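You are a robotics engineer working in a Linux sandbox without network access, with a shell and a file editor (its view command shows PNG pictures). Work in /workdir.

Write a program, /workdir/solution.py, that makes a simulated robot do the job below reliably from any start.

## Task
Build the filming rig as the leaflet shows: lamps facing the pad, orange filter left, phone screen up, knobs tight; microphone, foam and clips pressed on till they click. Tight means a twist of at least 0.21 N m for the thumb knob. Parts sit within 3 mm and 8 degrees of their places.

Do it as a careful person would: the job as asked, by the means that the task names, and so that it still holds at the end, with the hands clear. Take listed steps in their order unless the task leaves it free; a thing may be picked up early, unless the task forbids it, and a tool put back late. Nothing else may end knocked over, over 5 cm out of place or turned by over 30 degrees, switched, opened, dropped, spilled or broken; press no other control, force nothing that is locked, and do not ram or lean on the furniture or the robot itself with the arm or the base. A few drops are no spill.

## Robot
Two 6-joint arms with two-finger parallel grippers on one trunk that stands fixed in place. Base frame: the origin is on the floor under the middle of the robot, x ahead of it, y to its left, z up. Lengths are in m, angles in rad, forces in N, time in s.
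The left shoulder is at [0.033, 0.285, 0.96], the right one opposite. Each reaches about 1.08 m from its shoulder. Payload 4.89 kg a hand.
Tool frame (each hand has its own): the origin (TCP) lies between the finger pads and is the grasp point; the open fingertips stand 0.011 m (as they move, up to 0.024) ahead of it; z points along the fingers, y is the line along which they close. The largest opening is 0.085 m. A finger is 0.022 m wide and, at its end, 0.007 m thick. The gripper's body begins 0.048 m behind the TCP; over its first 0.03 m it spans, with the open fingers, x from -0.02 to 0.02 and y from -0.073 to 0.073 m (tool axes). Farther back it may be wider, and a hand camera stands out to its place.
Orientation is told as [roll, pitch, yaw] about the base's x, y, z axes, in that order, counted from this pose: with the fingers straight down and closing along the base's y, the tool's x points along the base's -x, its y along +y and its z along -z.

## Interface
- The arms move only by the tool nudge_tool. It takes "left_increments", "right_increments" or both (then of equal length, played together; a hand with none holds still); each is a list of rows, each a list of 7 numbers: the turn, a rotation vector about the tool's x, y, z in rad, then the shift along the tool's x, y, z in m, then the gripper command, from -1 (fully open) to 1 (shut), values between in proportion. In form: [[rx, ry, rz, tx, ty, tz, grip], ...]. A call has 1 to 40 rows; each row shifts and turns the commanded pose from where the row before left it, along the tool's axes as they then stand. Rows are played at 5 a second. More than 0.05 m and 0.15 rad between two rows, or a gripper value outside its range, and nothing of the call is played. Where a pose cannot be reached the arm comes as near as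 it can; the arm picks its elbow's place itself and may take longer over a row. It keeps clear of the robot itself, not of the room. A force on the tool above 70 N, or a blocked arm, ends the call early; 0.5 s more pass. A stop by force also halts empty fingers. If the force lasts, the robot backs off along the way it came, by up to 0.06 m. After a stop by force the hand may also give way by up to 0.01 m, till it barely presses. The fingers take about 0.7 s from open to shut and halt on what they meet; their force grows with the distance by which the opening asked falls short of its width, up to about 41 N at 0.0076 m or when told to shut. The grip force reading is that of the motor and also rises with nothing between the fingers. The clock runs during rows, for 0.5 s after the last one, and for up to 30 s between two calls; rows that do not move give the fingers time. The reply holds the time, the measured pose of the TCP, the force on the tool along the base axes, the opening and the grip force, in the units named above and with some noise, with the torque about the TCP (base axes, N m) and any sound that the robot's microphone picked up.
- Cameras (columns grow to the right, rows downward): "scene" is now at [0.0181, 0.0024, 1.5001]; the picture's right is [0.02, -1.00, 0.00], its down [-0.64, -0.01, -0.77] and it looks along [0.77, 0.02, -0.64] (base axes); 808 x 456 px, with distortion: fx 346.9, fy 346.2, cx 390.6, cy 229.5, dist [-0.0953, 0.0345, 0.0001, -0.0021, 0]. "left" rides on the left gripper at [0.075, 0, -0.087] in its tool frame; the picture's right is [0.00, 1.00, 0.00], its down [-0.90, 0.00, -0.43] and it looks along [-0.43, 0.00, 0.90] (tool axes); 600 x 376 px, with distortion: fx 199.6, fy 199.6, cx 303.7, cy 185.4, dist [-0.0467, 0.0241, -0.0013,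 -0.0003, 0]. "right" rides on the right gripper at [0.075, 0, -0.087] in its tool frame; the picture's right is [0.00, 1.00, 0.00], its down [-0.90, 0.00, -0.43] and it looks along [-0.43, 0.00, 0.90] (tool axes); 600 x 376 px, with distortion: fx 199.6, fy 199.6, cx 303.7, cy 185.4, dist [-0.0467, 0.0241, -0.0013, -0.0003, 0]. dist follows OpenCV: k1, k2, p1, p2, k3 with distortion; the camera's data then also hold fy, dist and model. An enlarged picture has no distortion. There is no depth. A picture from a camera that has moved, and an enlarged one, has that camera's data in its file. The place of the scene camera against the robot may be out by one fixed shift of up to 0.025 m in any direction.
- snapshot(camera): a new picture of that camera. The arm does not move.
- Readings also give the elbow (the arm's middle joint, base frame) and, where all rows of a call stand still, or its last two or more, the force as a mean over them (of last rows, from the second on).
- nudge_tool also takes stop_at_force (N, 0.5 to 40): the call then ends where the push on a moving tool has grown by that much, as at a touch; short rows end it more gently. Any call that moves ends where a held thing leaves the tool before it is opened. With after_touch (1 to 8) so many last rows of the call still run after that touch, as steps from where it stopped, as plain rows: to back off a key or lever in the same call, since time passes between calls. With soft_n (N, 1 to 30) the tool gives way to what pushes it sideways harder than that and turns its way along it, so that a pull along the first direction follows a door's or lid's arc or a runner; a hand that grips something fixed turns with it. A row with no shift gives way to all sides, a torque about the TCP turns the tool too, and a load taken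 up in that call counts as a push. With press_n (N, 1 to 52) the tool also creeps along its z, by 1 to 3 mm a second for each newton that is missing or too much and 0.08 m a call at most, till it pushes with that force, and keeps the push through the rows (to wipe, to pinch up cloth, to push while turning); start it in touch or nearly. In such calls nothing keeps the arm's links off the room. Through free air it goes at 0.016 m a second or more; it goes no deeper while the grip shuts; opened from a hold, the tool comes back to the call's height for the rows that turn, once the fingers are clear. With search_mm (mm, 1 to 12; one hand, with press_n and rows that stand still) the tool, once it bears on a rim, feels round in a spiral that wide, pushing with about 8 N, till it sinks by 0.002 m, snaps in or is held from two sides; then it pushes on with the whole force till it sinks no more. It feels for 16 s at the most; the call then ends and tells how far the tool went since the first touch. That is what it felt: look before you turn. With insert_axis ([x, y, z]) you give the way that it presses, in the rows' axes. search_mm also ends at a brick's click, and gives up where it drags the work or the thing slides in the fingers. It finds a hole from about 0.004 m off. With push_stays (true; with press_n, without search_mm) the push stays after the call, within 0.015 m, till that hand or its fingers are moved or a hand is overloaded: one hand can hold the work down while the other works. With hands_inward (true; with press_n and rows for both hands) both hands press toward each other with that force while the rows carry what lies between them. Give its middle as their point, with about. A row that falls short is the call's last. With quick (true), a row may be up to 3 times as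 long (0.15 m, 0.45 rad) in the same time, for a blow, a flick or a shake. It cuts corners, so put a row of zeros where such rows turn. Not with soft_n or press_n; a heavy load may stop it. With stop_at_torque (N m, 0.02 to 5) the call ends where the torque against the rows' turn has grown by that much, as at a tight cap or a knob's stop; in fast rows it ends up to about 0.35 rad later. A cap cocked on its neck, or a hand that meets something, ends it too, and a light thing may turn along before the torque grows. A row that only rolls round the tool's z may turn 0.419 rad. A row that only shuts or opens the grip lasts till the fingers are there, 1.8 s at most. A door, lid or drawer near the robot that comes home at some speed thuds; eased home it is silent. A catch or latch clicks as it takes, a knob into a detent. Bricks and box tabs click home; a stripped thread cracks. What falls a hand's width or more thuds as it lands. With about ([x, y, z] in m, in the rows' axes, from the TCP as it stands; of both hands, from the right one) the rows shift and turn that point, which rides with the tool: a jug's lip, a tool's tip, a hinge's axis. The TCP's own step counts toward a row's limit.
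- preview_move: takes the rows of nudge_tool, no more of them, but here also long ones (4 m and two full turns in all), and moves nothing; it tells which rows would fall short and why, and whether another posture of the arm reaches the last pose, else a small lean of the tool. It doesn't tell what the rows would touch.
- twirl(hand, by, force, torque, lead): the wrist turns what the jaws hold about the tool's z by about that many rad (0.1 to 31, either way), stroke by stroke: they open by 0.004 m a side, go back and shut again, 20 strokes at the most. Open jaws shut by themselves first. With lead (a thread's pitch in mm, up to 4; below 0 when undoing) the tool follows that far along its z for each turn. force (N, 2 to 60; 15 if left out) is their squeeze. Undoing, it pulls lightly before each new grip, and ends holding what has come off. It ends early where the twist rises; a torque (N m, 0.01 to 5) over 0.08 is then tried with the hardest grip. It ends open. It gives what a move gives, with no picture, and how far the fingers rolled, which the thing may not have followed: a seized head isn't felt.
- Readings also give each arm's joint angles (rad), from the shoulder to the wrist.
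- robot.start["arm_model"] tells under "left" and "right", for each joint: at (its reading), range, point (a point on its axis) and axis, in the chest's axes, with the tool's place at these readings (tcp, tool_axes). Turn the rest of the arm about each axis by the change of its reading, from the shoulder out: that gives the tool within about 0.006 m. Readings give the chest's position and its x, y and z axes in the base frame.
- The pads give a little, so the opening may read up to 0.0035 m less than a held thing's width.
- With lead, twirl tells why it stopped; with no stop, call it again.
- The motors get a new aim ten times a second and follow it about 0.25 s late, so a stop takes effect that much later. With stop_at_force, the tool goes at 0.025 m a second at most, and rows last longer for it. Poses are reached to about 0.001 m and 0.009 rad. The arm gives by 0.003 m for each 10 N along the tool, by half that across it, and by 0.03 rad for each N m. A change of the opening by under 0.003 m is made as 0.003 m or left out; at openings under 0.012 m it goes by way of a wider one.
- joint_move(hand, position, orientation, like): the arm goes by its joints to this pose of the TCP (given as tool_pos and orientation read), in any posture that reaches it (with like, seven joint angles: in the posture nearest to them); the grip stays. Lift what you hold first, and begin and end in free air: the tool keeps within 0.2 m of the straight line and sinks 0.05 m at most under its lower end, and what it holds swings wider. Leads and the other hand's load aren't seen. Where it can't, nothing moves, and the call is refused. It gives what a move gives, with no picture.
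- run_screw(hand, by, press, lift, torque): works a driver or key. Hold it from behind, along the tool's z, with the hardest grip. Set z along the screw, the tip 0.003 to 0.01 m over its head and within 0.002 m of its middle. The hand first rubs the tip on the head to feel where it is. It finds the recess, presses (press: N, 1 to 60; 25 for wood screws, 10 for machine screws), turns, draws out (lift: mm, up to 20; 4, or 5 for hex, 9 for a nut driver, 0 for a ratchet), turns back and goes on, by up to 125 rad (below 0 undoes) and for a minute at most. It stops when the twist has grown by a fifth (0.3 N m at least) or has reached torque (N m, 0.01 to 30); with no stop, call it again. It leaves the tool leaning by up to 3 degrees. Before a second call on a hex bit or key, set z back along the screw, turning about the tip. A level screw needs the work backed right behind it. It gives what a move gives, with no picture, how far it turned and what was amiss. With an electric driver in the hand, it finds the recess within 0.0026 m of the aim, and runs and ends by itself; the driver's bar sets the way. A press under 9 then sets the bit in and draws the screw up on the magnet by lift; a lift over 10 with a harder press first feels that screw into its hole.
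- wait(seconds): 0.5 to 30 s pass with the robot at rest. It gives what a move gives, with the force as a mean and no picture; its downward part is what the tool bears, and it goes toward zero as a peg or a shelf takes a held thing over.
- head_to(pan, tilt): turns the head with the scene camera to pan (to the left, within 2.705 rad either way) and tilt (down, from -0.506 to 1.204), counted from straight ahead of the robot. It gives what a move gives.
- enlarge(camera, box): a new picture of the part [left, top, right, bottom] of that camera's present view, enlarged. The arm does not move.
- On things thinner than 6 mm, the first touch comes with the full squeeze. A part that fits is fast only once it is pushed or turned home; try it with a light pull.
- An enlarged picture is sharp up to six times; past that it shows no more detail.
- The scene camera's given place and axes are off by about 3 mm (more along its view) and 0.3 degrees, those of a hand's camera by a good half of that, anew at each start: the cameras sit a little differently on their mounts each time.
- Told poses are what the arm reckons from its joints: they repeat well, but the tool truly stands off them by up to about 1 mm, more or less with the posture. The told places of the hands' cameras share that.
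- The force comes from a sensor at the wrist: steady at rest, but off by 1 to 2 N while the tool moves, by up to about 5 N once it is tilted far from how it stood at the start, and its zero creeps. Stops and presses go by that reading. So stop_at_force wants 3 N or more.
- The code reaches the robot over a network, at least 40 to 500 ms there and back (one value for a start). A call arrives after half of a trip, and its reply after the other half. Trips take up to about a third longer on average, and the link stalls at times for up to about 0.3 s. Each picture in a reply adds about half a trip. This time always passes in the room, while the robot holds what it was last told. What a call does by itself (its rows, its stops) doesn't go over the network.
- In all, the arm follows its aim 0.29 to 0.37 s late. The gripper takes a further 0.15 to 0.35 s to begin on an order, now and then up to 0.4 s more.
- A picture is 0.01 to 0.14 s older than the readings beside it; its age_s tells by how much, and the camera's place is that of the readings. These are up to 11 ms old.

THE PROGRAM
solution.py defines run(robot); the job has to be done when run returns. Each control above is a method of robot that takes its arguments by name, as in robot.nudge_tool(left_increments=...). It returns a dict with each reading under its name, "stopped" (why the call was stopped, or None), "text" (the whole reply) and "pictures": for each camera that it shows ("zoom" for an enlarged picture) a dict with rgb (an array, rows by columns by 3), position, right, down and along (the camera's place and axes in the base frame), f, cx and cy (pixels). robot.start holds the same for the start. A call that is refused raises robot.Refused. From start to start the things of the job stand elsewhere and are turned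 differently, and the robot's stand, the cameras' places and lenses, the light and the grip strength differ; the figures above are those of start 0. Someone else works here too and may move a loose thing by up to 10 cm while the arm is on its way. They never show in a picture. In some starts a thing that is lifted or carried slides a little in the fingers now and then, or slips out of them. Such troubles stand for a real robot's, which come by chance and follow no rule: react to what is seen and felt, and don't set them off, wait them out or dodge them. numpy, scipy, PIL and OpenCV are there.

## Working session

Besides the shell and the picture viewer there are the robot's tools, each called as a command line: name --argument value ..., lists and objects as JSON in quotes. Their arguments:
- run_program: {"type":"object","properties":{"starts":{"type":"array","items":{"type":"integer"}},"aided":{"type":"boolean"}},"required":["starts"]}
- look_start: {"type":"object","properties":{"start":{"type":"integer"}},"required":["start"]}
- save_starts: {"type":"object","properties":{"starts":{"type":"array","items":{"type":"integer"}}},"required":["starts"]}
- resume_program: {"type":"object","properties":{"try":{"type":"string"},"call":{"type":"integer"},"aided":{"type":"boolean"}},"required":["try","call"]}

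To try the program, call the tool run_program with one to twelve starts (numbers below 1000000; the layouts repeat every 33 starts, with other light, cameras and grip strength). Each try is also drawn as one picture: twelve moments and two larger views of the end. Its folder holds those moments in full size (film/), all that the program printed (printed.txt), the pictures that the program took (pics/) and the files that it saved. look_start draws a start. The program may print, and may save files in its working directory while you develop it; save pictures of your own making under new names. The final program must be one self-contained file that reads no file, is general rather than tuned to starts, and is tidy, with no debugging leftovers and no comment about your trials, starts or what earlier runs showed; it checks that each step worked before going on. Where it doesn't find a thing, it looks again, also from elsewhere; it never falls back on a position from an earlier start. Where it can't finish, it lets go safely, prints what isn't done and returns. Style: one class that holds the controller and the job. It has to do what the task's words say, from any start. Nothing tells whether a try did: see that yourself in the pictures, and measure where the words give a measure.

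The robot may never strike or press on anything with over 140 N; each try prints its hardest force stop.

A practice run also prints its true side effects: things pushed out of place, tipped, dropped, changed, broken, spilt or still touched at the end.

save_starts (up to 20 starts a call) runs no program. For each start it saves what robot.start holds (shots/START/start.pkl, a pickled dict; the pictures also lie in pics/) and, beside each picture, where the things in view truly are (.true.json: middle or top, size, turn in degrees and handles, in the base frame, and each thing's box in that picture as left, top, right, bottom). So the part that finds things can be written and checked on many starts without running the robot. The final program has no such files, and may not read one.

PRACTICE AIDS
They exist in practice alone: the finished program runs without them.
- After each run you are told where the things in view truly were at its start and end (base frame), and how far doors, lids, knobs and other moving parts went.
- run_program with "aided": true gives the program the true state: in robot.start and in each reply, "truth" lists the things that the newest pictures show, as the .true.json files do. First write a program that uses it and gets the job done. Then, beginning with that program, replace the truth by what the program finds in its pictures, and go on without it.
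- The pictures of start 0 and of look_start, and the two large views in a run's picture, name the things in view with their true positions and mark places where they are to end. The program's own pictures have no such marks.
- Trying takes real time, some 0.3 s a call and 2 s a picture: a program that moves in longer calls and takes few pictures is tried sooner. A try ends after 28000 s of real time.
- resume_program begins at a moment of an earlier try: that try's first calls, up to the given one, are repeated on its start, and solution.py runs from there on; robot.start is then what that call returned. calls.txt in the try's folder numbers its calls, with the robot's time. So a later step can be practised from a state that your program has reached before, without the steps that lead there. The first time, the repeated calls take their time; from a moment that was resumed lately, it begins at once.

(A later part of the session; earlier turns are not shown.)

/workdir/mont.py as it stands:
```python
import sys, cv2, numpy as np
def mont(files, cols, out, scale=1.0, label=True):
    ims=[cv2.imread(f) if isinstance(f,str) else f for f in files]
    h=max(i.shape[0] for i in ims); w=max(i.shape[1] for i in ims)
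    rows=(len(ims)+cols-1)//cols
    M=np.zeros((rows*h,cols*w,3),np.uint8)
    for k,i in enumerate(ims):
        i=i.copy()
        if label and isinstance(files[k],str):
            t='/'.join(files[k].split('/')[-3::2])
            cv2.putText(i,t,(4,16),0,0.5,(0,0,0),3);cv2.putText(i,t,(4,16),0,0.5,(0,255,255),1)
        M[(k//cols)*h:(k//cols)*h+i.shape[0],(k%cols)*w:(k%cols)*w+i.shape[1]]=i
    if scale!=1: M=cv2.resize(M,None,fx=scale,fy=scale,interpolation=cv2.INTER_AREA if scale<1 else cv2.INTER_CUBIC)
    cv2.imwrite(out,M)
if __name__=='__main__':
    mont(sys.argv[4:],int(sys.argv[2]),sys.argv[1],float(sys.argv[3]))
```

```bash
cd /workdir && cp -r src src_bak_022 && cat dbg.py load.py dev.py lg.sh sm.py build.py devsolution.py; nproc; free -g; ls runs | tail -12; df -h . | tail -1
```

```text
# executed after the sources in dev runs: logging, overlays, checkpoints
import os,pickle,time,json,traceback,re
_TRUTH=[]; _LOG=None; _N=[0]; _CALLS=[0]; _T=[0.0]; _T0=time.time(); TRY=os.path.basename(os.getcwd())
def log(*a):
    global _LOG
    if _LOG is None: _LOG=open(f'/workdir/logs/{TRY}.log' if 'start' in TRY else os.devnull,'w',buffering=1)
    print('%4d %5.0f'%(_CALLS[0],_T[0]),*[('%.2f'%x if isinstance(x,float) else x) for x in a],file=_LOG)
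def moved(A,B,shape):
    return 'd %s r %s'%(((place(B,shape.middle)-place(A,shape.middle))*1000).round(1),np.degrees(rotvec(B[:3,:3]@A[:3,:3].T)).round(1))
def lying(T,shape):
    return 'at %s up %s low %.1f'%((place(T,shape.middle)*1000).round(),T[2,:3].round(2),1000*place(T,shape.corners)[:,2].min())
def offset(b,hand,target):
    T=inv(target)@b.measured(hand)@hand.hold
    return 'off %s r %s F %s'%((T[:3,3]*1000).round(1),np.degrees(rotvec(T[:3,:3])).round(1),np.round(b.reply.get(hand.name+'_mean force',b.reply[hand.name+'_ft_force']),1))
def brief(b,hand,goal):
    M=b.measured(hand); r=b.reply
    extra=[k+'='+str(v).replace('the force on the tool changed by as much as was asked','FORCE').replace("; the commanded pose now lies on the row's line, as far along as the tool got",'') for k,v in r.items() if v and not k.startswith(('left','right','chest','head','stopped in')) and k not in('text','pictures','time_s','truth')]
    return 'miss %s %s F %s open %.1f %s'%(((M[:3,3]-goal[:3,3])*1000).round(1),np.degrees(rotvec(M[:3,:3]@goal[:3,:3].T)).round(1),np.round(r[hand.name+'_ft_force'],1),1000*r[hand.name+'_opening'],' '.join(extra))
def show(tag,views,things,others=()):
    if 'start' not in TRY: return
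    os.makedirs('ov',exist_ok=True)
    for k,view in enumerate(views):
        im=np.ascontiguousarray(view.rgb[...,::-1])
        for j,(sh,T) in enumerate(things):
            i=visible_edges(sh,T,view,others)
            for u,v in project(view,place(T,sh.edge[i]))[0]: cv2.circle(im,(int(u*8),int(v*8)),8,((0,255,0),(255,0,255))[j%2],-1,cv2.LINE_AA,3)
        cv2.putText(im,'%s %d %s'%(TRY,_CALLS[0],tag),(3,14),0,.5,(0,0,0),3); cv2.putText(im,'%s %d %s'%(TRY,_CALLS[0],tag),(3,14),0,.5,(0,255,255))
        cv2.imwrite('ov/%04d_%s%d.jpg'%(_CALLS[0],tag,k),im,[1,88])
    if _TRUTH: json.dump(_TRUTH[-len(views)-2*(tag=='survey'):],open('ov/%04d_%s.json'%(_CALLS[0],tag),'w'))
    if tag!='knob': pickle.dump(([dict(rgb=cv2.imencode('.png',v.rgb)[1],pose=v.pose,f=v.f,centre=v.centre,tool=v.tool,blockers=[T for _,T in v.blockers]) for v in views],[T for _,T in things]),open('ov/%04d_%s.pkl'%(_CALLS[0],tag),'wb'))
class _P(pickle.Pickler):
    def persistent_id(s,o): return s.ids.get(id(o))
def _table(b):
    t={'kind:'+n:k for n,k in b.kinds.items()}; t.update({'shape:'+n:k.shape for n,k in b.kinds.items()}); t.update({'model:'+n:k for n,k in b.models.items()}); return t
def checkpoint(b,name):
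    log('==== checkpoint',name,'real %.0f cpu %.0f'%(time.time()-_T0,time.process_time()))
    if 'start' not in TRY: return
    os.makedirs('ck',exist_ok=True)
    p=_P(open('ck/%d.pkl'%_CALLS[0],'wb')); p.ids={id(v):k for k,v in _table(b).items()}
    p.dump({k:v for k,v in vars(b).items() if k not in('robot','kinds','models')})
    return name==(open('/workdir/stopat').read().strip() if os.path.exists('/workdir/stopat') else None)
def restore(b,f):
    t=_table(b); u=type('U',(pickle.Unpickler,),dict(persistent_load=lambda s,k:t[k]))(open(f,'rb')); vars(b).update(u.load())
class Proxy:
    def __init__(s,r): s.r=r; s.start=r.start; s.Refused=r.Refused
    def __getattr__(s,n):
        def f(**k):
            _CALLS[0]+=1; r=getattr(s.r,n)(**k); _T[0]=r.get('time_s',_T[0])
            m=re.findall(r'(?im)^.*(?:sound|heard|click|thud|crack).*$',r['text'])
            if 'truth' in r and n=='enlarge': _TRUTH.append([t for t in r['truth']]); del _TRUTH[:-20]
            if m: log('   HEARD',[x[:200] for x in m])
            return r
        return f
def run(robot):
    R=json.load(open('/workdir/resume.json')) if os.path.exists('/workdir/resume.json') else {}
    s=TRY.split('start')[-1]
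    try:
        if s in R and robot.start.get('time_s',1)>0:
            b=RigBuilder.__new__(RigBuilder); b.robot=Proxy(robot); b.kinds,b.models=part_kinds(),fixture_shapes()
            restore(b,'/workdir/runs/%s/ck/%d.pkl'%tuple(R[s])); _CALLS[0]=R[s][1]
            for st,new in zip(b.steps,leaflet_steps()):
                for a,c in zip(st,new): vars(a).update({k:v for k,v in vars(c).items() if k not in('host','part','posts','fast')})
        else: b=RigBuilder(Proxy(robot))
        b.build()
        checkpoint(b,'end')
    except SystemExit: pass
    except Exception:
        log(traceback.format_exc()); print(traceback.format_exc()[-300:])
import glob as _g
SRC=''.join(open(f).read() for f in sorted(_g.glob('/workdir/src/*.py')))+open('/workdir/dbg.py').read()
import linecache; linecache.cache['rig']=(len(SRC),None,SRC.splitlines(True),'rig')
exec(compile(SRC,'rig','exec'))
np.set_printoptions(precision=2,suppress=True,linewidth=170)
import sys; sys.path.insert(0,'/workdir')
import load
from load import *
import pickle,glob,json,time
from mont import mont
NAMES={'rig base':'base','linen stage pad':'pad','shoe lamp':'lamp','lamp battery':'battery','orange lamp filter':'orange filter','blue lamp filter':'blue filter','rig upright':'upright','phone bridge':'bridge','phone':'phone','microphone':'microphone','foam windshield':'foam','thumb knob':'knob','phone clip':'clip'}
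def truth(s):
    out=[]
    for c in ('scene','left','right'):
        for t in json.load(open(f'/workdir/shots/{s%33}/pics/000_{c}.true.json'))['things']:
            if t['name'] in NAMES and not any(o['centre']==t['centre'] for o in out): out.append(dict(t,kind=NAMES[t['name']]))
    return out
def view_of(v,cam=None):
    w=make_view(dict(rgb=v['rgb'],f=v['f'],cx=v['centre'][0]+.5,cy=v['centre'][1]+.5),v['pose'] if cam is None else cam); w.tool=v['tool']; return w
def overlay(view,things,scale=1,labels=()):
    im=cv2.resize(view.rgb[...,::-1],None,fx=scale,fy=scale,interpolation=cv2.INTER_CUBIC)
    for sh,T in things:
        i=visible_edges(sh,T,view)
        for u,v in (project(view,place(T,sh.edge[i]))[0]+.5)*scale-.5: cv2.circle(im,(int(u*8),int(v*8)),5,(0,255,0),-1,cv2.LINE_AA,3)
    return im
_tips=None
def survey_of(s):
    global _tips
    _tips=_tips or fixture_shapes()['fingertips']
    d=pickle.load(open(f'/workdir/data/s{s}.pkl','rb')); M={}
    for h in SIDE:
        v=view_of(d[h]['pics'][0]); T,_=refine(_tips,v.tool,[v],[.003]*3+[.004]*3,reaches=(5,4,3,2,1.2,.7,.4)); M[h]=inv(T)@v.pose
    V=[]
    for i,v in enumerate(d['survey']):
        h='right' if i<9 else 'left'; w=view_of(v,v['tool']@M[h]); w.hand=h; V.append(w)
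    return V
STARTS=sorted(int(f.split('/s')[-1][:-4]) for f in glob.glob('/workdir/data/s*.pkl'))
def ortho(V,z,x0=.55,x1=1.1,y0=-.62,y1=.72,res=.001):
    xs=np.arange(x1,x0,-res); ys=np.arange(y1,y0,-res)
    P=np.stack(np.broadcast_arrays(xs[:,None],ys[None],z),-1); best=np.full(P.shape[:2],-1.); im=np.zeros(P.shape,np.uint8)
    for v in V:
        px=project(v,P)[0]; q=-unit(P-v.pose[:3,3])[...,2]*in_frame(v,px); m=q>np.maximum(best,0)
        im[m]=cv2.remap(v.rgb[...,::-1].copy(),px.astype(np.float32),None,cv2.INTER_LINEAR)[m]; best[m]=q[m]
    return im
def toneview(v):
    col={'red':(0,0,255),'orange':(0,128,255),'yellow':(0,255,255),'green':(0,255,0),'blue':(255,0,0),'white':(255,255,255),'dark':(160,0,160),'hole':(0,0,0)}
    im=np.full(v.rgb.shape,110.)
    for t,c in col.items():
        a=np.clip(v.tones[...,TONES.index(t)]/50,0,1)[...,None]; im=im*(1-a)+a*np.array(c)
    return im.astype(np.uint8)
def grainview(v):
    g=v.grain; h=np.dstack([(np.arctan2(g[...,1],g[...,0])+np.pi)*90/np.pi,np.full(g.shape[:2],255),np.linalg.norm(g,axis=2)*255]).astype(np.uint8); return cv2.cvtColor(h,cv2.COLOR_HSV2BGR)

def load_ov(f,models=None):
    """views, poses of an overlay pickle"""
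    import pickle,cv2,load
    vs,Ts=pickle.load(open(f,'rb')); out=[]
    for v in vs:
        bl=[] if models is None else [(models[n],T) for n,T in zip(('finger','finger','palm'),v['blockers'])]
        w=load.make_view(dict(rgb=cv2.imdecode(v['rgb'],1),f=v['f'],cx=v['centre'][0]+.5,cy=v['centre'][1]+.5),v['pose'],bl); w.tool=v['tool']; out.append(w)
    return out,Ts

_K=[]
def builder(run,call=None):
    """a RigBuilder without robot, from a checkpoint"""
    if not _K: _K.extend([part_kinds(),fixture_shapes()])
    d=glob.glob(f'/workdir/runs/{run}*/ck')[0]; n=sorted(int(f[:-4]) for f in os.listdir(d))
    b=RigBuilder.__new__(RigBuilder); b.kinds,b.models=_K
    restore(b,f'{d}/{n[-1] if call is None else max(k for k in n if k<=call)}.pkl'); return b
#!/bin/bash
# lg.sh RUN [from] [to]: main lines of a log (plays only when stopped / heard)
f=$(ls logs/$1*.log | head -1)
awk -v a=${2:-0} -v b=${3:-99999} '$1+0>=a && $1+0<=b || $1+0==0' $f | grep -v "   settle\|HEARD" | awk '!/   play/ || /stopped=|heard=/' | cut -c1-${W:-210}
"""sm.py RUN: anomalies of all logs of a run"""
import sys,glob,re
def nums(s): return [float(x) for x in re.findall(r'-?\d+\.?\d*',s)]
for f in sorted(glob.glob(f'/workdir/logs/{sys.argv[1]}*.log'),key=lambda f:(f.split('_')[0],int(f.split('start')[1][:-4]))):
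    L=open(f).read().splitlines(); out=[]; kind=''; res=0; tries=0
    for l in L:
        m=re.match(r'\s*(\d+)\s+(\d+) +(.*)',l)
        if not m: out.append(l[:160]); continue
        n,t=m[1],m[3]; bad=False
        if t.startswith('PLAN'): kind=t[5:].split(' 0.')[0].split(' 1.')[0][:14]; bad=not re.search(r'(left|right) 1 tilt',t)
        elif t.startswith(('TROUBLE','PUT','Traceback')): bad=True
        elif t.startswith('inspect'):
            v=nums(t.split(' d [')[1]); bad=nums(t)[0]<.7 or max(map(abs,v[:3]))>9
        elif t.startswith('pick'): v=nums(t.split('support')[1]); bad=v[0]<.7 or max(map(abs,v[1:4]))>2.5
        elif t.startswith('holder'): bad=False
        elif t.startswith('hold'): v=nums(t.split(' d [')[1]); bad=nums(t)[0]<.78 or max(map(abs,v[:3]))>1.5 or max(map(abs,v[3:6]))>2
        elif t.startswith('host'): v=nums(t.split('support')[1]); bad=v[0]<.65 or max(map(abs,v[1:4]))>2.5
        elif t.startswith('IN '): v=nums(t); bad=v[0]>(4.9 if kind[:4] in('micr','foam') or 'cli' in kind else 1.9) and (kind[:4]!='foam' or 'searched' in t); t=t.split(' r [')[0]
        elif t.startswith('RESULT'): v=nums(t); res+=1; bad=v[1]<.65 or max(map(abs,v[2:5]))>1.6 or v[5]>2.5
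        elif t.startswith('PUSHED'): bad=nums(t)[0]>24
        elif t.startswith('base'): bad=nums(t)[0]<.7
        elif t.startswith('stock'): bad=len(t)<25 or int(n)>45
        elif t.startswith('play'):
            h=re.search(r'heard=(.*?)( \w+=|$)',t); s=re.search(r'stopped=(.*)',t)
            bad=bool(h and not re.fullmatch(r"[\[\]' ]*(a )?(snap|click)[^,]*",h[1])) or bool(s and 'FORCE' not in s[1] and 'torque' not in s[1] and 'it sank' not in s[1])
            t=re.sub(r'{.*} miss .* F ','F ',t)
        if bad: out.append(f'{n} [{kind}] '+re.sub(r' +',' ',t)[:int(sys.argv[2]) if len(sys.argv)>2 else 140])
    p=f.replace('logs','runs')[:-4]+'/printed.txt'
    try: p=open(p).read().strip()[-100:]
    except OSError: p='(running)'
    print('==',f.split('/')[-1][:-4],'results',res,'|',' '.join(L[-1].split()[:2]),L[-1].split('real')[-1] if 'real' in L[-1] else '','|',p)
    lim=int(sys.argv[3]) if len(sys.argv)>3 else 22
    for o in out[:lim]: print('  ',o)
    if len(out)>lim: print('   ... %d more'%(len(out)-lim))
"""build.py [out]: the self-contained program from src/*.py"""
import glob,sys
text=''.join(open(f).read() for f in sorted(glob.glob('/workdir/src/*.py')))
text=''.join(l for l in text.splitlines(True) if not l.rstrip().endswith('#D'))
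compile(text,'solution','exec')
out=sys.argv[1] if len(sys.argv)>1 else '/workdir/tmp/final.py'
open(out,'w').write(text); print(out,text.count('\n'),'lines; longest',max(map(len,text.splitlines())))
import os
os.environ['OMP_NUM_THREADS']=os.environ['OPENBLAS_NUM_THREADS']='1'
import sys; sys.path.insert(0,'/workdir')
from load import run
2
               total        used        free      shared  buff/cache   available
Mem:               3           0           3           0           0           3
Swap:              0           0           0
020_start3
020_start7
021_start0
021_start26
021_start3
021_start7
022_start0
022_start11
022_start26
022_start29
022_start3
022_start7
/dev/vda        252G  5.9G   76G   8% /
```

```bash
cd /workdir && grep -n "checkpoint end" logs/022_start3.log | head -3; W=190 ./lg.sh 022_start3.log 800 1000 2>/dev/null | head -70 || true; ls logs | grep 022
```

```text
1118: 846  2299 ==== checkpoint end real 1267 cpu 114
1674:1311  4125 ==== checkpoint end real 3004 cpu 1311
022_start0.log
022_start11.log
022_start26.log
022_start29.log
022_start3.log
022_start7.log
```

```bash
cd /workdir && W=190 ./lg.sh 022_start3 840 930 | head -70; ls runs/022_start3/ov | awk '$1>="0840"' | head -30
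```

```text
   0     0 ==== checkpoint base real 5 cpu 4
 840  2288    play right 23 {'stop_at_force': 6} miss [0.2 0.1 8.5] [-0.2  0.   0.2] F [-0.9 -0.4  1.5] open 70.7 stopped=stopped in row 19 (right hand): FORCE
 840  2288 IN short 0.5 off [0.2 0.  0.5] r [-0.2 -0.   0.2] F [-0.9 -0.4  1.5]
 842  2294    play right 19 {'stop_at_force': 24} miss [ 0.4  0.7 15.1] [0.  0.1 0.2] F [-1.2 -0.5  1.2] open 70.7 stopped=stopped in row 17 (right hand): FORCE heard=snap
 842  2294 PUSHED 24 [-1.2 -0.5  1.2]
 846  2299 RESULT left clip 1 0.98 [0.21 0.26 0.2 ] 0.3 deg
 846  2299 ==== checkpoint end real 1267 cpu 114
 851  2316 base 0.72 d [ 1.1  0.2 -0.1] r [-0.   0.  -0.3] at [753.  20. 761.] up [ 0.01 -0.    1.  ] low 740.5
 851  2316 RESULT pad 2 0.95 [ 0.39 -1.27 -0.5 ] 0.2 deg
 851  2316 RESULT microphone 2 0.00 [-0.1  -2.19 -0.39] 0.2 deg
 857  2336 RESULT microphone 3 0.76 [ 0.97 -1.66 -0.37] 0.2 deg
 857  2336 RESULT foam 2 0.97 [ 0.75  1.4  -0.98] 0.3 deg
 857  2336 RESULT left lamp 2 0.83 [ 1.53 -0.17  0.23] 0.5 deg
 857  2336 RESULT right lamp 2 0.78 [ 0.11 -3.42  0.17] 0.8 deg
 864  2358 RESULT right lamp 3 0.92 [ 0.44 -3.6  -0.04] 0.6 deg
 864  2358 RESULT left battery 2 0.95 [ 1.23 -0.64 -1.29] 0.6 deg
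 864  2358 RESULT orange filter 2 0.92 [ 1.31 -0.32 -0.08] 0.3 deg
 864  2358 RESULT left upright 2 0.96 [ 2.45 -2.38 -1.01] 0.8 deg
 871  2378 RESULT left upright 3 0.93 [ 1.02 -0.91 -1.01] 0.8 deg
 871  2378 RESULT right upright 2 0.85 [ 0.62 -0.22 -1.24] 0.3 deg
 871  2378 RESULT bridge 2 0.81 [-0.31  0.78  0.41] 0.5 deg
 871  2378 RESULT left knob 2 0.96 [-0.5   0.24  0.  ] 0.3 deg
 871  2378 RESULT right knob 2 0.93 [-0.17 -0.33 -1.02] 0.2 deg
 871  2378 RESULT phone 2 0.82 [ 0.3  -0.55  3.18] 0.7 deg
 877  2388 RESULT phone 3 0.93 [0.1  0.23 0.72] 0.6 deg
 877  2388 RESULT left clip 2 0.94 [0.03 0.43 0.56] 0.5 deg
 877  2388 RESULT right clip 2 0.83 [0.22 0.52 0.68] 0.6 deg
 877  2388 ==== checkpoint lamp real 1302 cpu 122
 909  2468 rig [0.67 0.67] d [-2.  -2.6 -0.3] r [0.3 0.1 0.2]
 913  2506 base 0.78 d [1.4 2.4 0.1] r [ 0.   0.  -0.2] at [753.  18. 760.] up [ 0.   -0.01  1.  ] low 739.6
 913  2506 RESULT pad 2 0.92 [ 0.67 -0.2  -0.47] 0.3 deg
 913  2506 RESULT microphone 2 0.00 [ 0.97 -1.66 -0.37] 0.2 deg
 919  2529 RESULT microphone 3 0.85 [ 0.47 -0.9  -0.38] 0.1 deg
 919  2529 RESULT foam 2 1.00 [ 0.86  0.78 -0.76] 0.1 deg
 919  2529 RESULT left lamp 2 0.94 [ 1.11  0.41 -0.72] 0.3 deg
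 919  2529 RESULT left battery 2 0.70 [ 0.5  -0.07 -0.98] 0.4 deg
 919  2529 RESULT orange filter 2 0.83 [ 0.61  0.01 -0.07] 0.3 deg
 919  2529 RESULT left upright 2 0.92 [ 0.79 -0.58 -1.02] 1.0 deg
 919  2529 RESULT right upright 2 0.98 [ 1.08 -0.11 -1.25] 0.4 deg
 919  2529 RESULT bridge 2 0.81 [-0.15  0.86  0.58] 0.7 deg
 919  2529 RESULT left knob 2 0.94 [-0.26  0.4   0.  ] 0.4 deg
 919  2529 RESULT right knob 2 0.98 [-0.1  -0.35 -0.27] 0.2 deg
 919  2529 RESULT phone 2 0.84 [-0.36  0.16  1.98] 0.8 deg
 919  2529 RESULT left clip 2 0.81 [ 0.11  0.29 -0.06] 0.6 deg
 919  2529 RESULT right clip 2 0.84 [0.21 0.29 0.35] 0.7 deg
 919  2529   recheck blue filter 0.78 0.40 d [1.7 0.9 0. ] r [-0.2  0.1 -0.4]
 919  2529   recheck battery 0.82 0.57 d [ 1.5  0.7 -0. ] r [-0.  -0.   0.1]
 919  2529   recheck lamp 0.82 0.38 d [1.6 1.3 0.1] r [0.4 0.2 0.5]
 919  2529   shares [0.61 0.35] [0.61 0.35]
 919  2529 stock blue filter at [813. -48. 788.] up [0.01 0.02 1.  ] low 761.7 d [0. 0. 0.] r [0. 0. 0.]
 919  2529   recheck lamp 0.86 0.34 d [ 0.8 -0.7  0.1] r [ 0.1 -0.1  0.6]
 919  2529   shares [0.59 0.44 0.68 0.69 0.34] [0.59 0.44 0.68 0.69 0.34]
 919  2529 stock lamp at [ 529. -167.  764.] up [-0.  0.  1.] low 740.0 d [-296.3 -117.1   -9.8] r [ 0.6 -0.  12.2]
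 924  2574 inspect lamp support 0.25 of [0.25 0.29 0.31 0.3  0.31 0.3  0.3 ] [0. 0. 0. 0. 0. 0. 0.] d [0.9 0.5 0.3] r [ 1.2  0.  -0. ] at [ 529. -166.  765.] up [-0.   -0.02  1.  ] low 740.1
 924  2574 TROUBLE it is not where it was
 924  2574 ==== checkpoint lamp real 1437 cpu 205
0846_result.pkl
0846_result0.jpg
0851_base.pkl
0851_base0.jpg
0851_base1.jpg
0851_result.pkl
0851_result0.jpg
0851_result1.jpg
0857_result.pkl
0857_result0.jpg
0857_result1.jpg
0857_result2.jpg
0864_result.pkl
0864_result0.jpg
0864_result1.jpg
0864_result2.jpg
0871_result.pkl
0871_result0.jpg
0871_result1.jpg
0871_result2.jpg
0877_result.pkl
0877_result0.jpg
0877_result1.jpg
0877_result2.jpg
0913_base.pkl
0913_base0.jpg
0913_base1.jpg
0913_result.pkl
0913_result0.jpg
0913_result1.jpg
```

```bash
cd /workdir && ls runs/022_start3 runs/022_start0; cat runs/022_start3/printed.txt; grep -n "RESULT right lamp\|IN short\|PLAN right lamp" logs/022_start3.log | sed -n 1,12p | cut -c1-200
```

```text
runs/022_start0:
calls.txt
ck
film
film.png
ov
pics
printed.txt
solution.py

runs/022_start3:
calls.txt
ck
film
film.png
ov
pics
printed.txt
solution.py
Not done, as it is not where it was: microphone, foam, right lamp, right battery, blue filter, phone.
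85:  61   173 IN short 5.2 off [0.3 0.3 5.2] r [-0.1 -0.1 -0.1] F [ 0.4 -0.2  1.1]
121:  89   245 IN short 14.3 off [ 0.3 -0.8 14.3] r [ 0.2 -0.1 -0.1] F [ 0.3 -0.5  0.8]
177: 128   339 IN short -0.1 off [-0.4 -0.4 -0.1] r [-0.2  0.1 -0.1] F [-1.5 -0.1 -0.6]
209: 155   412 IN short 0.5 off [-0.3 -0.5 -0.2] r [-0.2 -0.   0.1] F [ 0.8 -2.5 -0.6]
218: 163   434 PLAN right lamp 0.31 right 1 tilt [0.08 0.14] w 39.70
247: 185   480 IN short 20.5 off [ 1.4 20.5  0.4] r [ 0.3 -0.3  0.2] F [-1.9  1.  -0.7]
252: 189   488 RESULT right lamp 1 0.98 [-0.16 -0.2  -0.78] 1.0 deg
280: 211   535 IN short 25.4 off [-0.7 -0.5 25.4] r [-0.1  0.1 -0.2] F [-0.2 -0.3  1. ]
337: 258   667 IN short -0.8 off [ 0.2 -0.3 -0.8] r [ 0.2 -0.  -0.2] F [ 0.2 -0.3  1.1]
375: 287   731 IN short 36.8 off [-0.4 -0.3 36.8] r [-0.2  0.3  0. ] F [-0.7 -0.8  0.3]
394: 301   772 IN short 29.3 off [ 0.3 -0.1 29.3] r [-0.1  0.2  0.1] F [-0.6 -1.   0.4]
407: 309   803 IN short 28.9 off [ 0.4  0.3 28.9] r [0.2 0.2 0. ] F [-0.7 -0.4  0.4]
```

```bash
cd /workdir && ls runs/022_start3/film | head -30; ls runs/022_start3/pics | tail -5; python mont.py tmp/m.png 3 0.8 runs/022_start3/ov/0864_result*.jpg runs/022_start3/ov/0851_base*.jpg runs/022_start3/ov/0189_result0.jpg; sed -n 218,300p logs/022_start3.log | grep -v settle | cut -c1-200
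```

```text
00_0s.png
01_66s.png
02_217s.png
03_351s.png
04_552s.png
05_1058s.png
06_1306s.png
07_1800s.png
08_2221s.png
09_2773s.png
10_3822s.png
11_4125s.png
994_zoom.png
996_zoom.json
996_zoom.png
998_zoom.json
998_zoom.png
 163   434 PLAN right lamp 0.31 right 1 tilt [0.08 0.14] w 39.70
 164   437    play right 1 {} miss [-0.4  0.2 -0.2] [-0.2 -0.  -0.1] F [-1.8 -0.8 -0.8] open 59.6 
 165   441    play right 12 {} miss [-0.2  0.1  0.1] [-0.1 -0.1  0.2] F [-0.2 -0.7  0.2] open 59.6 
 166   441 pick lamp right gap 59.7 support 1.00 d [-0.4  0.2  0.1] r [-0. -0. -0.]
 167   443    play right 4 {} miss [ 0.2 -0.1  0.1] [-0.1 -0.   0.1] F [-0.1 -0.5  0.3] open 59.6 
 168   447    play right 14 {'stop_at_force': 7} miss [-0.2  0.1 -0.3] [-0.1 -0.   0.1] F [-0.3 -0.1 -0.1] open 59.6 
 169   449    play right 1 {} miss [-0.3 -0.  -0.3] [-0.1 -0.   0.1] F [-0.4 -0.1  0. ] open 40.0 
 170   452    play right 9 {'stop_at_force': 20} miss [ 0.2 -0.1  0. ] [-0.1 -0.   0.1] F [ 0.1  0.1 -1.2] open 40.0 
 171   452 hold [0.98 0.98] d [-1.1  0.  -0.1] r [ 0.  -0.1  0.1] open 40.0
 172   456    play right 13 {} miss [-0.2  0.3 -0.5] [ 0.1 -0.1  0.1] F [-0.4 -0.3 -0.3] open 40.0 
 174   460    play right 8 {} miss [-0.7  0.6 -0.8] [ 0.1 -0.1  0.1] F [-0.8 -0.6 -0.8] open 40.0 
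 175   460   peek spread 0.44
 175   460 host base 2 support 0.86 d [ 0.67  0.67 -0.32] r [0.06 0.   0.16] lean [-0.09 -0.16]
 176   463    play right 10 {} miss [-0.3 -0.   0.5] [ 0.1 -0.1 -0.1] F [-0.3 -0.3 -0.5] open 40.0 
 177   463 hold [0.96 0.96] d [-0.   0.1  0.1] r [ 0.1 -0.2 -0.1] open 40.0
 178   465    play right 4 {} miss [-0.3 -0.   0.2] [-0.3  0.2  0.1] F [-0.5  0.  -0.5] open 40.0 
 179   467    play right 5 {} miss [ 0.5  0.  -0.1] [-0.3  0.2  0.1] F [-0.4  0.  -0.7] open 40.0 
 180   469    play right 5 {} miss [-0.1 -0.  -0.2] [-0.3  0.2  0.1] F [-0.2 -0.4 -1. ] open 40.0 
 181   471    play right 5 {} miss [0.6 0.8 0.4] [-0.3  0.2  0.1] F [-0.2 -0.4 -1. ] open 40.0 
 182   473    play right 5 {} miss [-0.1  0.2  0.2] [-0.3  0.2  0.1] F [-0.1 -0.5 -0.5] open 40.0 
 183   476    play right 12 {'stop_at_force': 4} miss [-0.2 -0.   3.5] [-0.3  0.2  0.1] F [-0.4  0.   0.7] open 40.0 stopped=stopped in row 10 (right hand): FORCE
 184   478    play right 4 {} miss [-0.2 -0.   0.4] [-0.3  0.2  0.1] F [-0.3 -0.2 -0.3] open 40.0 
 185   480    play right 27 {'stop_at_force': 8} miss [ -6.8 -27.5   0.3] [-0.3  0.3  0.2] F [-1.9  1.  -0.7] open 40.0 stopped=stopped in row 7 (right hand): FORCE
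 185   480 IN short 20.5 off [ 1.4 20.5  0.4] r [ 0.3 -0.3  0.2] F [-1.9  1.  -0.7]
 186   484    play right 1 {'press_n': 10, 'search_mm': 3, 'insert_axis': [0.00022916297995487488, -0.9999975650892926, -0.002194834803465598]} miss [ 2.3 20.1  0.5] [-1.8 -0.5 -0.4] F [-0.9 -2.   0.1
 186   484 IN searched short 1.1 off [1.3 1.1 0.6] r [ 1.7  0.8 -0.4] F [-3.  -4.3 -0.1]
 187   485    play right 1 {} miss [ 0.   0.  -0.1] [0.1 0.1 0.1] F [-0.5 -0.5 -0.7] open 55.1 
 188   488    play right 6 {} miss [ 0.1  0.4 -0.4] [0.1 0.1 0.1] F [-0.2 -0.1 -0.6] open 55.1 
 189   488 RESULT right lamp 1 0.98 [-0.16 -0.2  -0.78] 1.0 deg
 189   488 ==== checkpoint battery real 326 cpu 52
 190   493    play right 18 {} miss [ 0.6  0.  -1.2] [0.2 0.2 0.1] F [1.2 0.6 0. ] open 55.1 
 192   497    play right 12 {} miss [-0.2 -0.2 -0.2] [ 0.3 -0.   0.1] F [-1.6 -0.7 -0.2] open 55.1 
 193   497 inspect battery support 0.96 of [0.92 0.96] [0.83 0.88] d [-0.  -0.8  0.1] r [ 0.  -0.2 -0.2] at [ 670. -445.  759.] up [-0. -0.  1.] low 740.0
 193   497 PLAN right battery 0.41 right 1 tilt [0.2  0.84] w 10.80
 194   500    play right 1 {} miss [-0.2 -0.3 -0.2] [ 0.2 -0.   0.1] F [-1.9 -0.8 -0.4] open 31.1 
 195   504    play right 14 {} miss [-0.2 -0.2 -0.2] [0.1 0.1 0.2] F [-0.3 -0.1 -0.4] open 31.1 
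 196   504 pick battery right gap 30.8 support 1.00 d [-1.6 -0.4 -0. ] r [-0. -0. -0.]
 197   506    play right 4 {} miss [-0.2 -0.4 -0.3] [0.2 0.1 0.2] F [-0.2  0.3 -0.5] open 31.1 
 198   508    play right 5 {} miss [-0.1 -0.3 -0.2] [0.2 0.1 0.2] F [-0.2 -0.3 -0.3] open 31.1 
 199   512    play right 14 {'stop_at_force': 7} miss [ 0.3 -0.6 -0.2] [0.2 0.1 0.2] F [-0.5 -0.4  0. ] open 31.1 
 200   514    play right 1 {} miss [ 0.3 -0.6 -0.1] [0.2 0.1 0.2] F [-0.3 -0.4 -0.1] open 11.1 
 201   516    play right 9 {'stop_at_force': 20} miss [-0.2 -0.4 -0.5] [0.2 0.1 0.2] F [-0.5  0.3 -1. ] open 10.7 
 202   516 hold [0.98 0.98] d [0.2 0.4 0.2] r [-0.3  0.   0. ] open 10.7
 203   523    play right 21 {} miss [-0.6 -0.1 -0.2] [0.1 0.  0.2] F [-0.2 -0.3 -0.7] open 10.7 
 205   526    play right 11 {} miss [-0.3 -0.3  0.2] [0.1 0.  0.1] F [-0.8 -0.2 -0.9] open 10.7 
 206   526   peek spread 0.35
 206   526 host lamp 2 support 0.91 d [ 0.68 -1.75  1.56] r [ 0.13  0.02 -0.14] lean [0.07 0.71]
 207   529    play right 6 {} miss [-0.2 -0.2  0.1] [ 0.  -0.   0.3] F [ 0.  -0.7 -0.7] open 10.7 
 208   529 hold [0.95 0.95] d [ 1.3 -0.2  0.5] r [ 0.1  0.  -0.1] open 10.7
 209   531    play right 4 {} miss [-0.3  0.3  0.4] [-0.1 -0.1  0.4] F [-0.2 -0.7 -0.8] open 10.7 
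 210   533    play right 5 {} miss [-0.1  0.1  0.3] [-0.  -0.1 -0.2] F [-0.1 -0.3 -0.6] open 10.7 
 211   535    play right 31 {'stop_at_force': 6} miss [ 0.7  0.7 33.4] [ 0.1 -0.1 -0.2] F [-0.2 -0.3  1. ] open 10.7 stopped=stopped in row 8 (right hand): FORCE
 211   535 IN short 25.4 off [-0.7 -0.5 25.4] r [-0.1  0.1 -0.2] F [-0.2 -0.3  1. ]
 212   541    play right 1 {'press_n': 10, 'search_mm': 3, 'insert_axis': [0.0007262036352581245, 0.002161685836954744, 0.9999973998679311]} miss [  0.   -0.9 -23.7] [0.5 0.7 0.1] F [-0.6 -0.3  1. ] o
 212   541 IN searched short 1.7 off [0.5 0.3 1.7] r [-0.4 -0.8  0.1] F [-0.5 -0.5  5. ]
 213   542    play right 1 {} miss [-0.4  0.1 -0.7] [0. 0. 0.] F [-0.2 -0.3 -0.4] open 25.9 
 214   544    play right 6 {} miss [ 0.2  0.3 -0.4] [0. 0. 0.] F [-0.6 -0.1 -1.2] open 25.9 
 215   544 RESULT right battery 1 0.98 [ 0.15 -0.56  1.38] 1.0 deg
 215   544 ==== checkpoint battery real 352 cpu 55
 216   552    play right 30 {} miss [-1.2  1.5 -0.9] [ 0.1 -0.2  0.2] F [ 0.3 -0.5 -0.6] open 25.9 
 217   556    play left 16 {} miss [1.1 0.3 0.3] [-0.2  0.   0.3] F [ 0.9  0.5 -0.7] open 55.1 
 219   561    play left 16 {} miss [0.8 0.4 0.5] [-0.2 -0.2 -0.1] F [-1.2 -1.  -0.2] open 55.1 
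 220   561 inspect battery support 1.00 of [1. 1.] [0.85 0.85] d [-0.1  0.1 -1. ] r [-0.2  0.6 -0.6] at [615. 328. 744.] up [ 1.   -0.01  0.01] low 738.8
 220   561 PLAN left battery 3.34 left 2 tilt [29.52 60.  ] w 26.70
 221   566    play left 1 {} miss [0.4 0.4 0.5] [-0.2 -0.2 -0.1] F [-1.  -1.1 -0.2] open 47.4 
 222   570    play left 17 {} miss [-0.3  0.2  0.5] [ 0.1 -0.   0. ] F [ 0.7 -0.3 -1.4] open 47.4 
 223   570 pick battery left gap 46.7 support 1.00 d [-0.3 -0.1  0.1] r [ 0.  -0.2  0.2]
 224   572    play left 4 {} miss [0.1 0.5 0.6] [-0.  -0.1  0.1] F [ 0.6 -0.3 -2. ] open 47.4 
 225   574    play left 5 {} miss [-0.7 -0.4  0.3] [-0.  -0.1  0.1] F [ 1.  -0.6 -1.9] open 47.4 
 226   576    play left 5 {} miss [-0.1  0.3  0.4] [-0.  -0.1  0.1] F [ 0.8 -0.6 -1.4] open 47.4 
```

View /workdir/tmp/m.png

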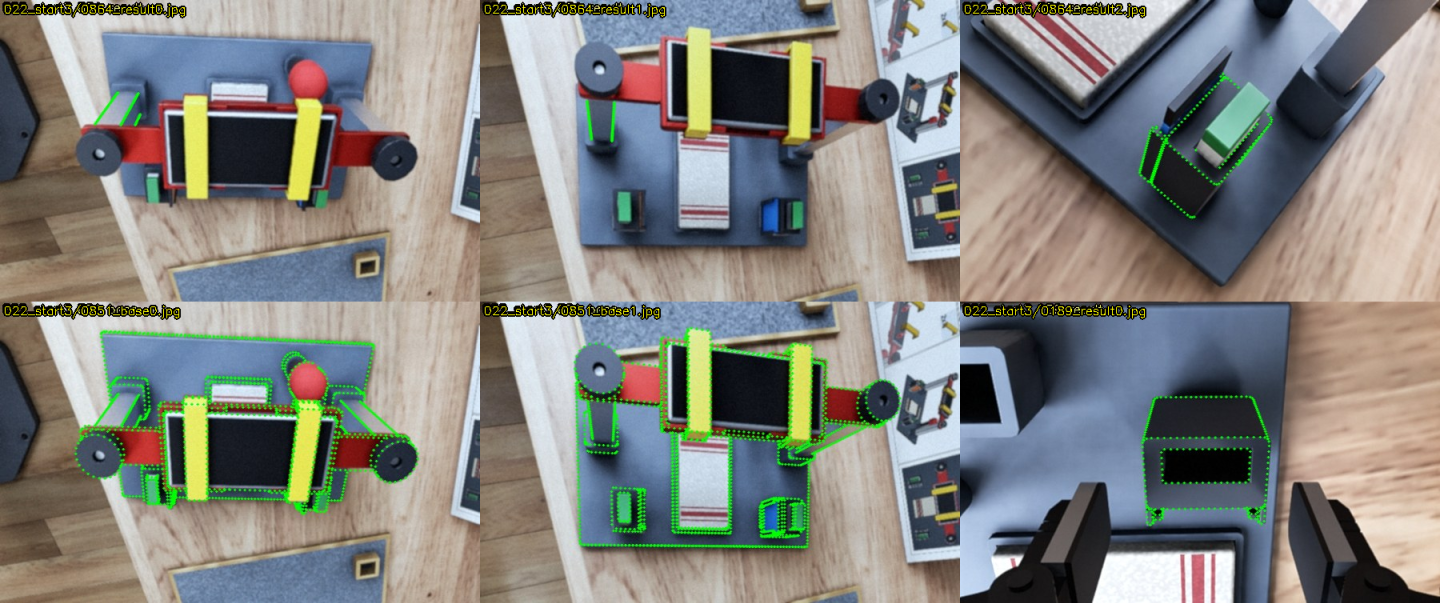

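```bash
cd /workdir && grep -h "PLAN\|host lamp\|IN \|RESULT right lamp\|RESULT blue\|RESULT right batt" logs/022_start3.log | sed -n 8,45p | cut -c1-170; echo; grep -h "RESULT .* lamp" logs/022_start{0,7,11,3}.log logs/021*.log | cut -c1-100
```

```text
 128   339 IN short -0.1 off [-0.4 -0.4 -0.1] r [-0.2  0.1 -0.1] F [-1.5 -0.1 -0.6]
 136   360 PLAN left lamp 0.31 left 1 tilt [1.38 0.04] w 39.70
 155   412 IN short 0.5 off [-0.3 -0.5 -0.2] r [-0.2 -0.   0.1] F [ 0.8 -2.5 -0.6]
 163   434 PLAN right lamp 0.31 right 1 tilt [0.08 0.14] w 39.70
 185   480 IN short 20.5 off [ 1.4 20.5  0.4] r [ 0.3 -0.3  0.2] F [-1.9  1.  -0.7]
 186   484 IN searched short 1.1 off [1.3 1.1 0.6] r [ 1.7  0.8 -0.4] F [-3.  -4.3 -0.1]
 189   488 RESULT right lamp 1 0.98 [-0.16 -0.2  -0.78] 1.0 deg
 193   497 PLAN right battery 0.41 right 1 tilt [0.2  0.84] w 10.80
 206   526 host lamp 2 support 0.91 d [ 0.68 -1.75  1.56] r [ 0.13  0.02 -0.14] lean [0.07 0.71]
 211   535 IN short 25.4 off [-0.7 -0.5 25.4] r [-0.1  0.1 -0.2] F [-0.2 -0.3  1. ]
 212   541 IN searched short 1.7 off [0.5 0.3 1.7] r [-0.4 -0.8  0.1] F [-0.5 -0.5  5. ]
 215   544 RESULT right battery 1 0.98 [ 0.15 -0.56  1.38] 1.0 deg
 220   561 PLAN left battery 3.34 left 2 tilt [29.52 60.  ] w 26.70
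 240   613 PLAN left battery 0.41 left 1 tilt [0.38 0.49] w 10.80
 253   654 host lamp 2 support 0.93 d [-0.36 -0.12  0.72] r [ 0.08  0.09 -0.17] lean [-0.37  0.1 ]
 258   667 IN short -0.8 off [ 0.2 -0.3 -0.8] r [ 0.2 -0.  -0.2] F [ 0.2 -0.3  1.1]
 266   688 PLAN blue filter 0.95 right 1 tilt [0.35 0.71] w 3.10
 279   715 host lamp 2 support 0.90 d [0.08 0.3  0.13] r [0.14 0.07 0.06] lean [0.14 0.57]
 287   731 IN short 36.8 off [-0.4 -0.3 36.8] r [-0.2  0.3  0. ] F [-0.7 -0.8  0.3]
 288   748 IN searched short 36.0 off [-2.6 -1.9 36. ] r [-0.3  0.1  0.1] F [-0.8 -0.8  6.7]
 293   756 host lamp 2 support 0.90 d [-1.58 -5.47  0.05] r [ 0.07  0.05 -0.9 ] lean [0.2  0.49]
 301   772 IN short 29.3 off [ 0.3 -0.1 29.3] r [-0.1  0.2  0.1] F [-0.6 -1.   0.4]
 302   789 IN searched short 28.6 off [-2.2 -1.8 28.6] r [-0.1 -0.  -0.5] F [-1.  -0.7  6.7]
 309   803 IN short 28.9 off [ 0.4  0.3 28.9] r [0.2 0.2 0. ] F [-0.7 -0.4  0.4]
 310   821 IN searched short 27.1 off [ 1.  -0.4 27.1] r [ 0.5  0.5 -0.4] F [-1.  -0.7  6.6]
 322   843 IN short 26.1 off [-0.6  1.2 26.1] r [-0.   0.2  0.2] F [-1.  -0.9 -0.1]
 323   861 IN searched short 24.4 off [-0.1  1.5 24.4] r [-0.4  0.4  0.7] F [-1.6 -1.4  6.6]
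 328   869 host lamp 2 support 0.89 d [ 1.36  4.85 -0.23] r [ 0.14 -0.05 -0.04] lean [0.14 0.35]
 337   886 IN short 30.6 off [-0.1  0.4 30.6] r [-0.1 -0.1  0.1] F [-1.  -1.2 -0.1]
 338   904 IN searched short 29.8 off [-2.4 -0.6 29.8] r [-0.2  0.1 -0.3] F [-1.5 -1.2  6.7]
 344   916 IN short 30.1 off [ 0.2  1.2 30.1] r [ 0.4 -0.1  0.5] F [-1.  -0.9  0.4]
 345   933 IN searched short 29.7 off [-2.  -0.9 29.7] r [ 0.1  0.  -0.5] F [-1.5 -1.1  6.8]
 356   964 PLAN blue filter 0.95 right 1 tilt [0.06 0.37] w 3.10
 369   995 host lamp 2 support 0.90 d [-0.2  -0.08  0.47] r [ 0.07  0.02 -0.3 ] lean [0.17 0.28]
 380  1022 IN short 3.2 off [0.2 0.2 3.2] r [-0.2  0.1 -0. ] F [-0.8 -0.5  0. ]
 381  1039 IN searched short 2.2 off [0.5 2.4 2.2] r [-0.2  0.5  0.8] F [-2.8 -0.8  7. ]
 386  1048 host lamp 2 support 0.92 d [-0.91 -1.53 -0.19] r [ 0.05 -0.    0.29] lean [0.16 0.23]
 397  1070 IN short 39.8 off [ 0.  -0.4 39.8] r [ 0.2 -0.1 -0.2] F [-0.8 -0.8  0. ]

 164   391 RESULT left lamp 1 0.99 [0.24 0.3  0.37] 0.7 deg
 194   461 RESULT right lamp 1 0.99 [0.11 0.44 1.35] 0.1 deg
 260   615 RESULT left lamp 2 0.82 [0.09 0.24 1.65] 0.8 deg
 260   615 RESULT right lamp 2 0.87 [0.51 1.43 2.6 ] 0.3 deg
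 267   636 RESULT right lamp 3 0.87 [ 0.7  -0.47  1.52] 0.5 deg
 800  1954 RESULT left lamp 2 0.87 [-0.57 -1.14  0.04] 0.6 deg
 800  1954 RESULT right lamp 2 0.86 [-0.91 -1.8   0.98] 1.5 deg
 162   384 RESULT right lamp 1 0.99 [ 0.79 -0.57  0.39] 0.3 deg
 195   453 RESULT left lamp 1 0.98 [ 0.74 -0.31 -0.04] 0.6 deg
 821  1893 RESULT left lamp 2 0.81 [0.33 0.48 0.22] 0.5 deg
 821  1893 RESULT right lamp 2 0.79 [ 0.42 -0.59 -0.15] 0.5 deg
 164   407 RESULT left lamp 1 0.98 [ 0.29  0.11 -0.19] 0.5 deg
 198   488 RESULT right lamp 1 0.68 [-7.51 42.99  5.21] 3.1 deg
 204   501 RESULT right lamp 3 0.55 [-6.99 44.47  4.45] 3.4 deg
 239   568 RESULT right lamp 1 0.99 [-0.06  0.01 -0.27] 0.2 deg
 844  2168 RESULT left lamp 2 0.70 [0.8  1.   0.15] 0.2 deg
 844  2168 RESULT right lamp 2 0.63 [0.46 0.24 0.97] 0.3 deg
 894  2332 RESULT left lamp 2 0.73 [ 0.38  1.15 -0.32] 0.4 deg
 894  2332 RESULT right lamp 2 0.82 [ 0.8  -0.28  1.29] 0.5 deg
 954  2498 RESULT left lamp 2 0.79 [ 0.37  1.47 -0.42] 0.7 deg
 954  2498 RESULT right lamp 2 0.78 [ 1.53 -0.12  1.8 ] 1.1 deg
 158   416 RESULT left lamp 1 0.98 [ 0.08  0.03 -0.28] 0.5 deg
 189   488 RESULT right lamp 1 0.98 [-0.16 -0.2  -0.78] 1.0 deg
 857  2336 RESULT left lamp 2 0.83 [ 1.53 -0.17  0.23] 0.5 deg
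 857  2336 RESULT right lamp 2 0.78 [ 0.11 -3.42  0.17] 0.8 deg
 864  2358 RESULT right lamp 3 0.92 [ 0.44 -3.6  -0.04] 0.6 deg
 919  2529 RESULT left lamp 2 0.94 [ 1.11  0.41 -0.72] 0.3 deg
 959  2694 RESULT left lamp 2 0.83 [ 0.97  0.45 -0.9 ] 0.3 deg
1005  2880 RESULT left lamp 2 0.73 [ 1.23  0.54 -1.54] 0.4 deg
1055  3090 RESULT left lamp 2 0.79 [ 1.12  0.44 -1.37] 0.3 deg
1099  3260 RESULT left lamp 2 0.82 [ 0.88  0.43 -1.47] 0.2 deg
1150  3480 RESULT left lamp 2 0.85 [ 1.48  0.39 -1.22] 0.8 deg
1190  3634 RESULT left lamp 2 0.74 [ 0.85  0.2  -1.62] 0.4 deg
1251  3866 RESULT left lamp 2 0.89 [ 0.68  0.14 -1.44] 0.3 deg
1291  4025 RESULT left lamp 2 0.79 [ 0.66  0.03 -1.64] 0.7 deg
 156   442 RESULT right lamp 1 0.89 [-0.02 -1.05  0.9 ] 2.0 deg
 185   511 RESULT left lamp 1 0.97 [-0.27 -0.64  0.39] 0.7 deg
 242   678 RESULT left lamp 1 0.97 [-0.19  0.26 -0.31] 0.7 deg
 272   764 RESULT right lamp 1 0.93 [ 0.88  1.16 -0.76] 2.0 deg
 156   376 RESULT right lamp 1 0.99 [ 0.39 -0.42  0.58] 0.5 deg
 185   439 RESULT left lamp 1 0.97 [ 1.38 -0.33 -0.52] 0.2 deg
```

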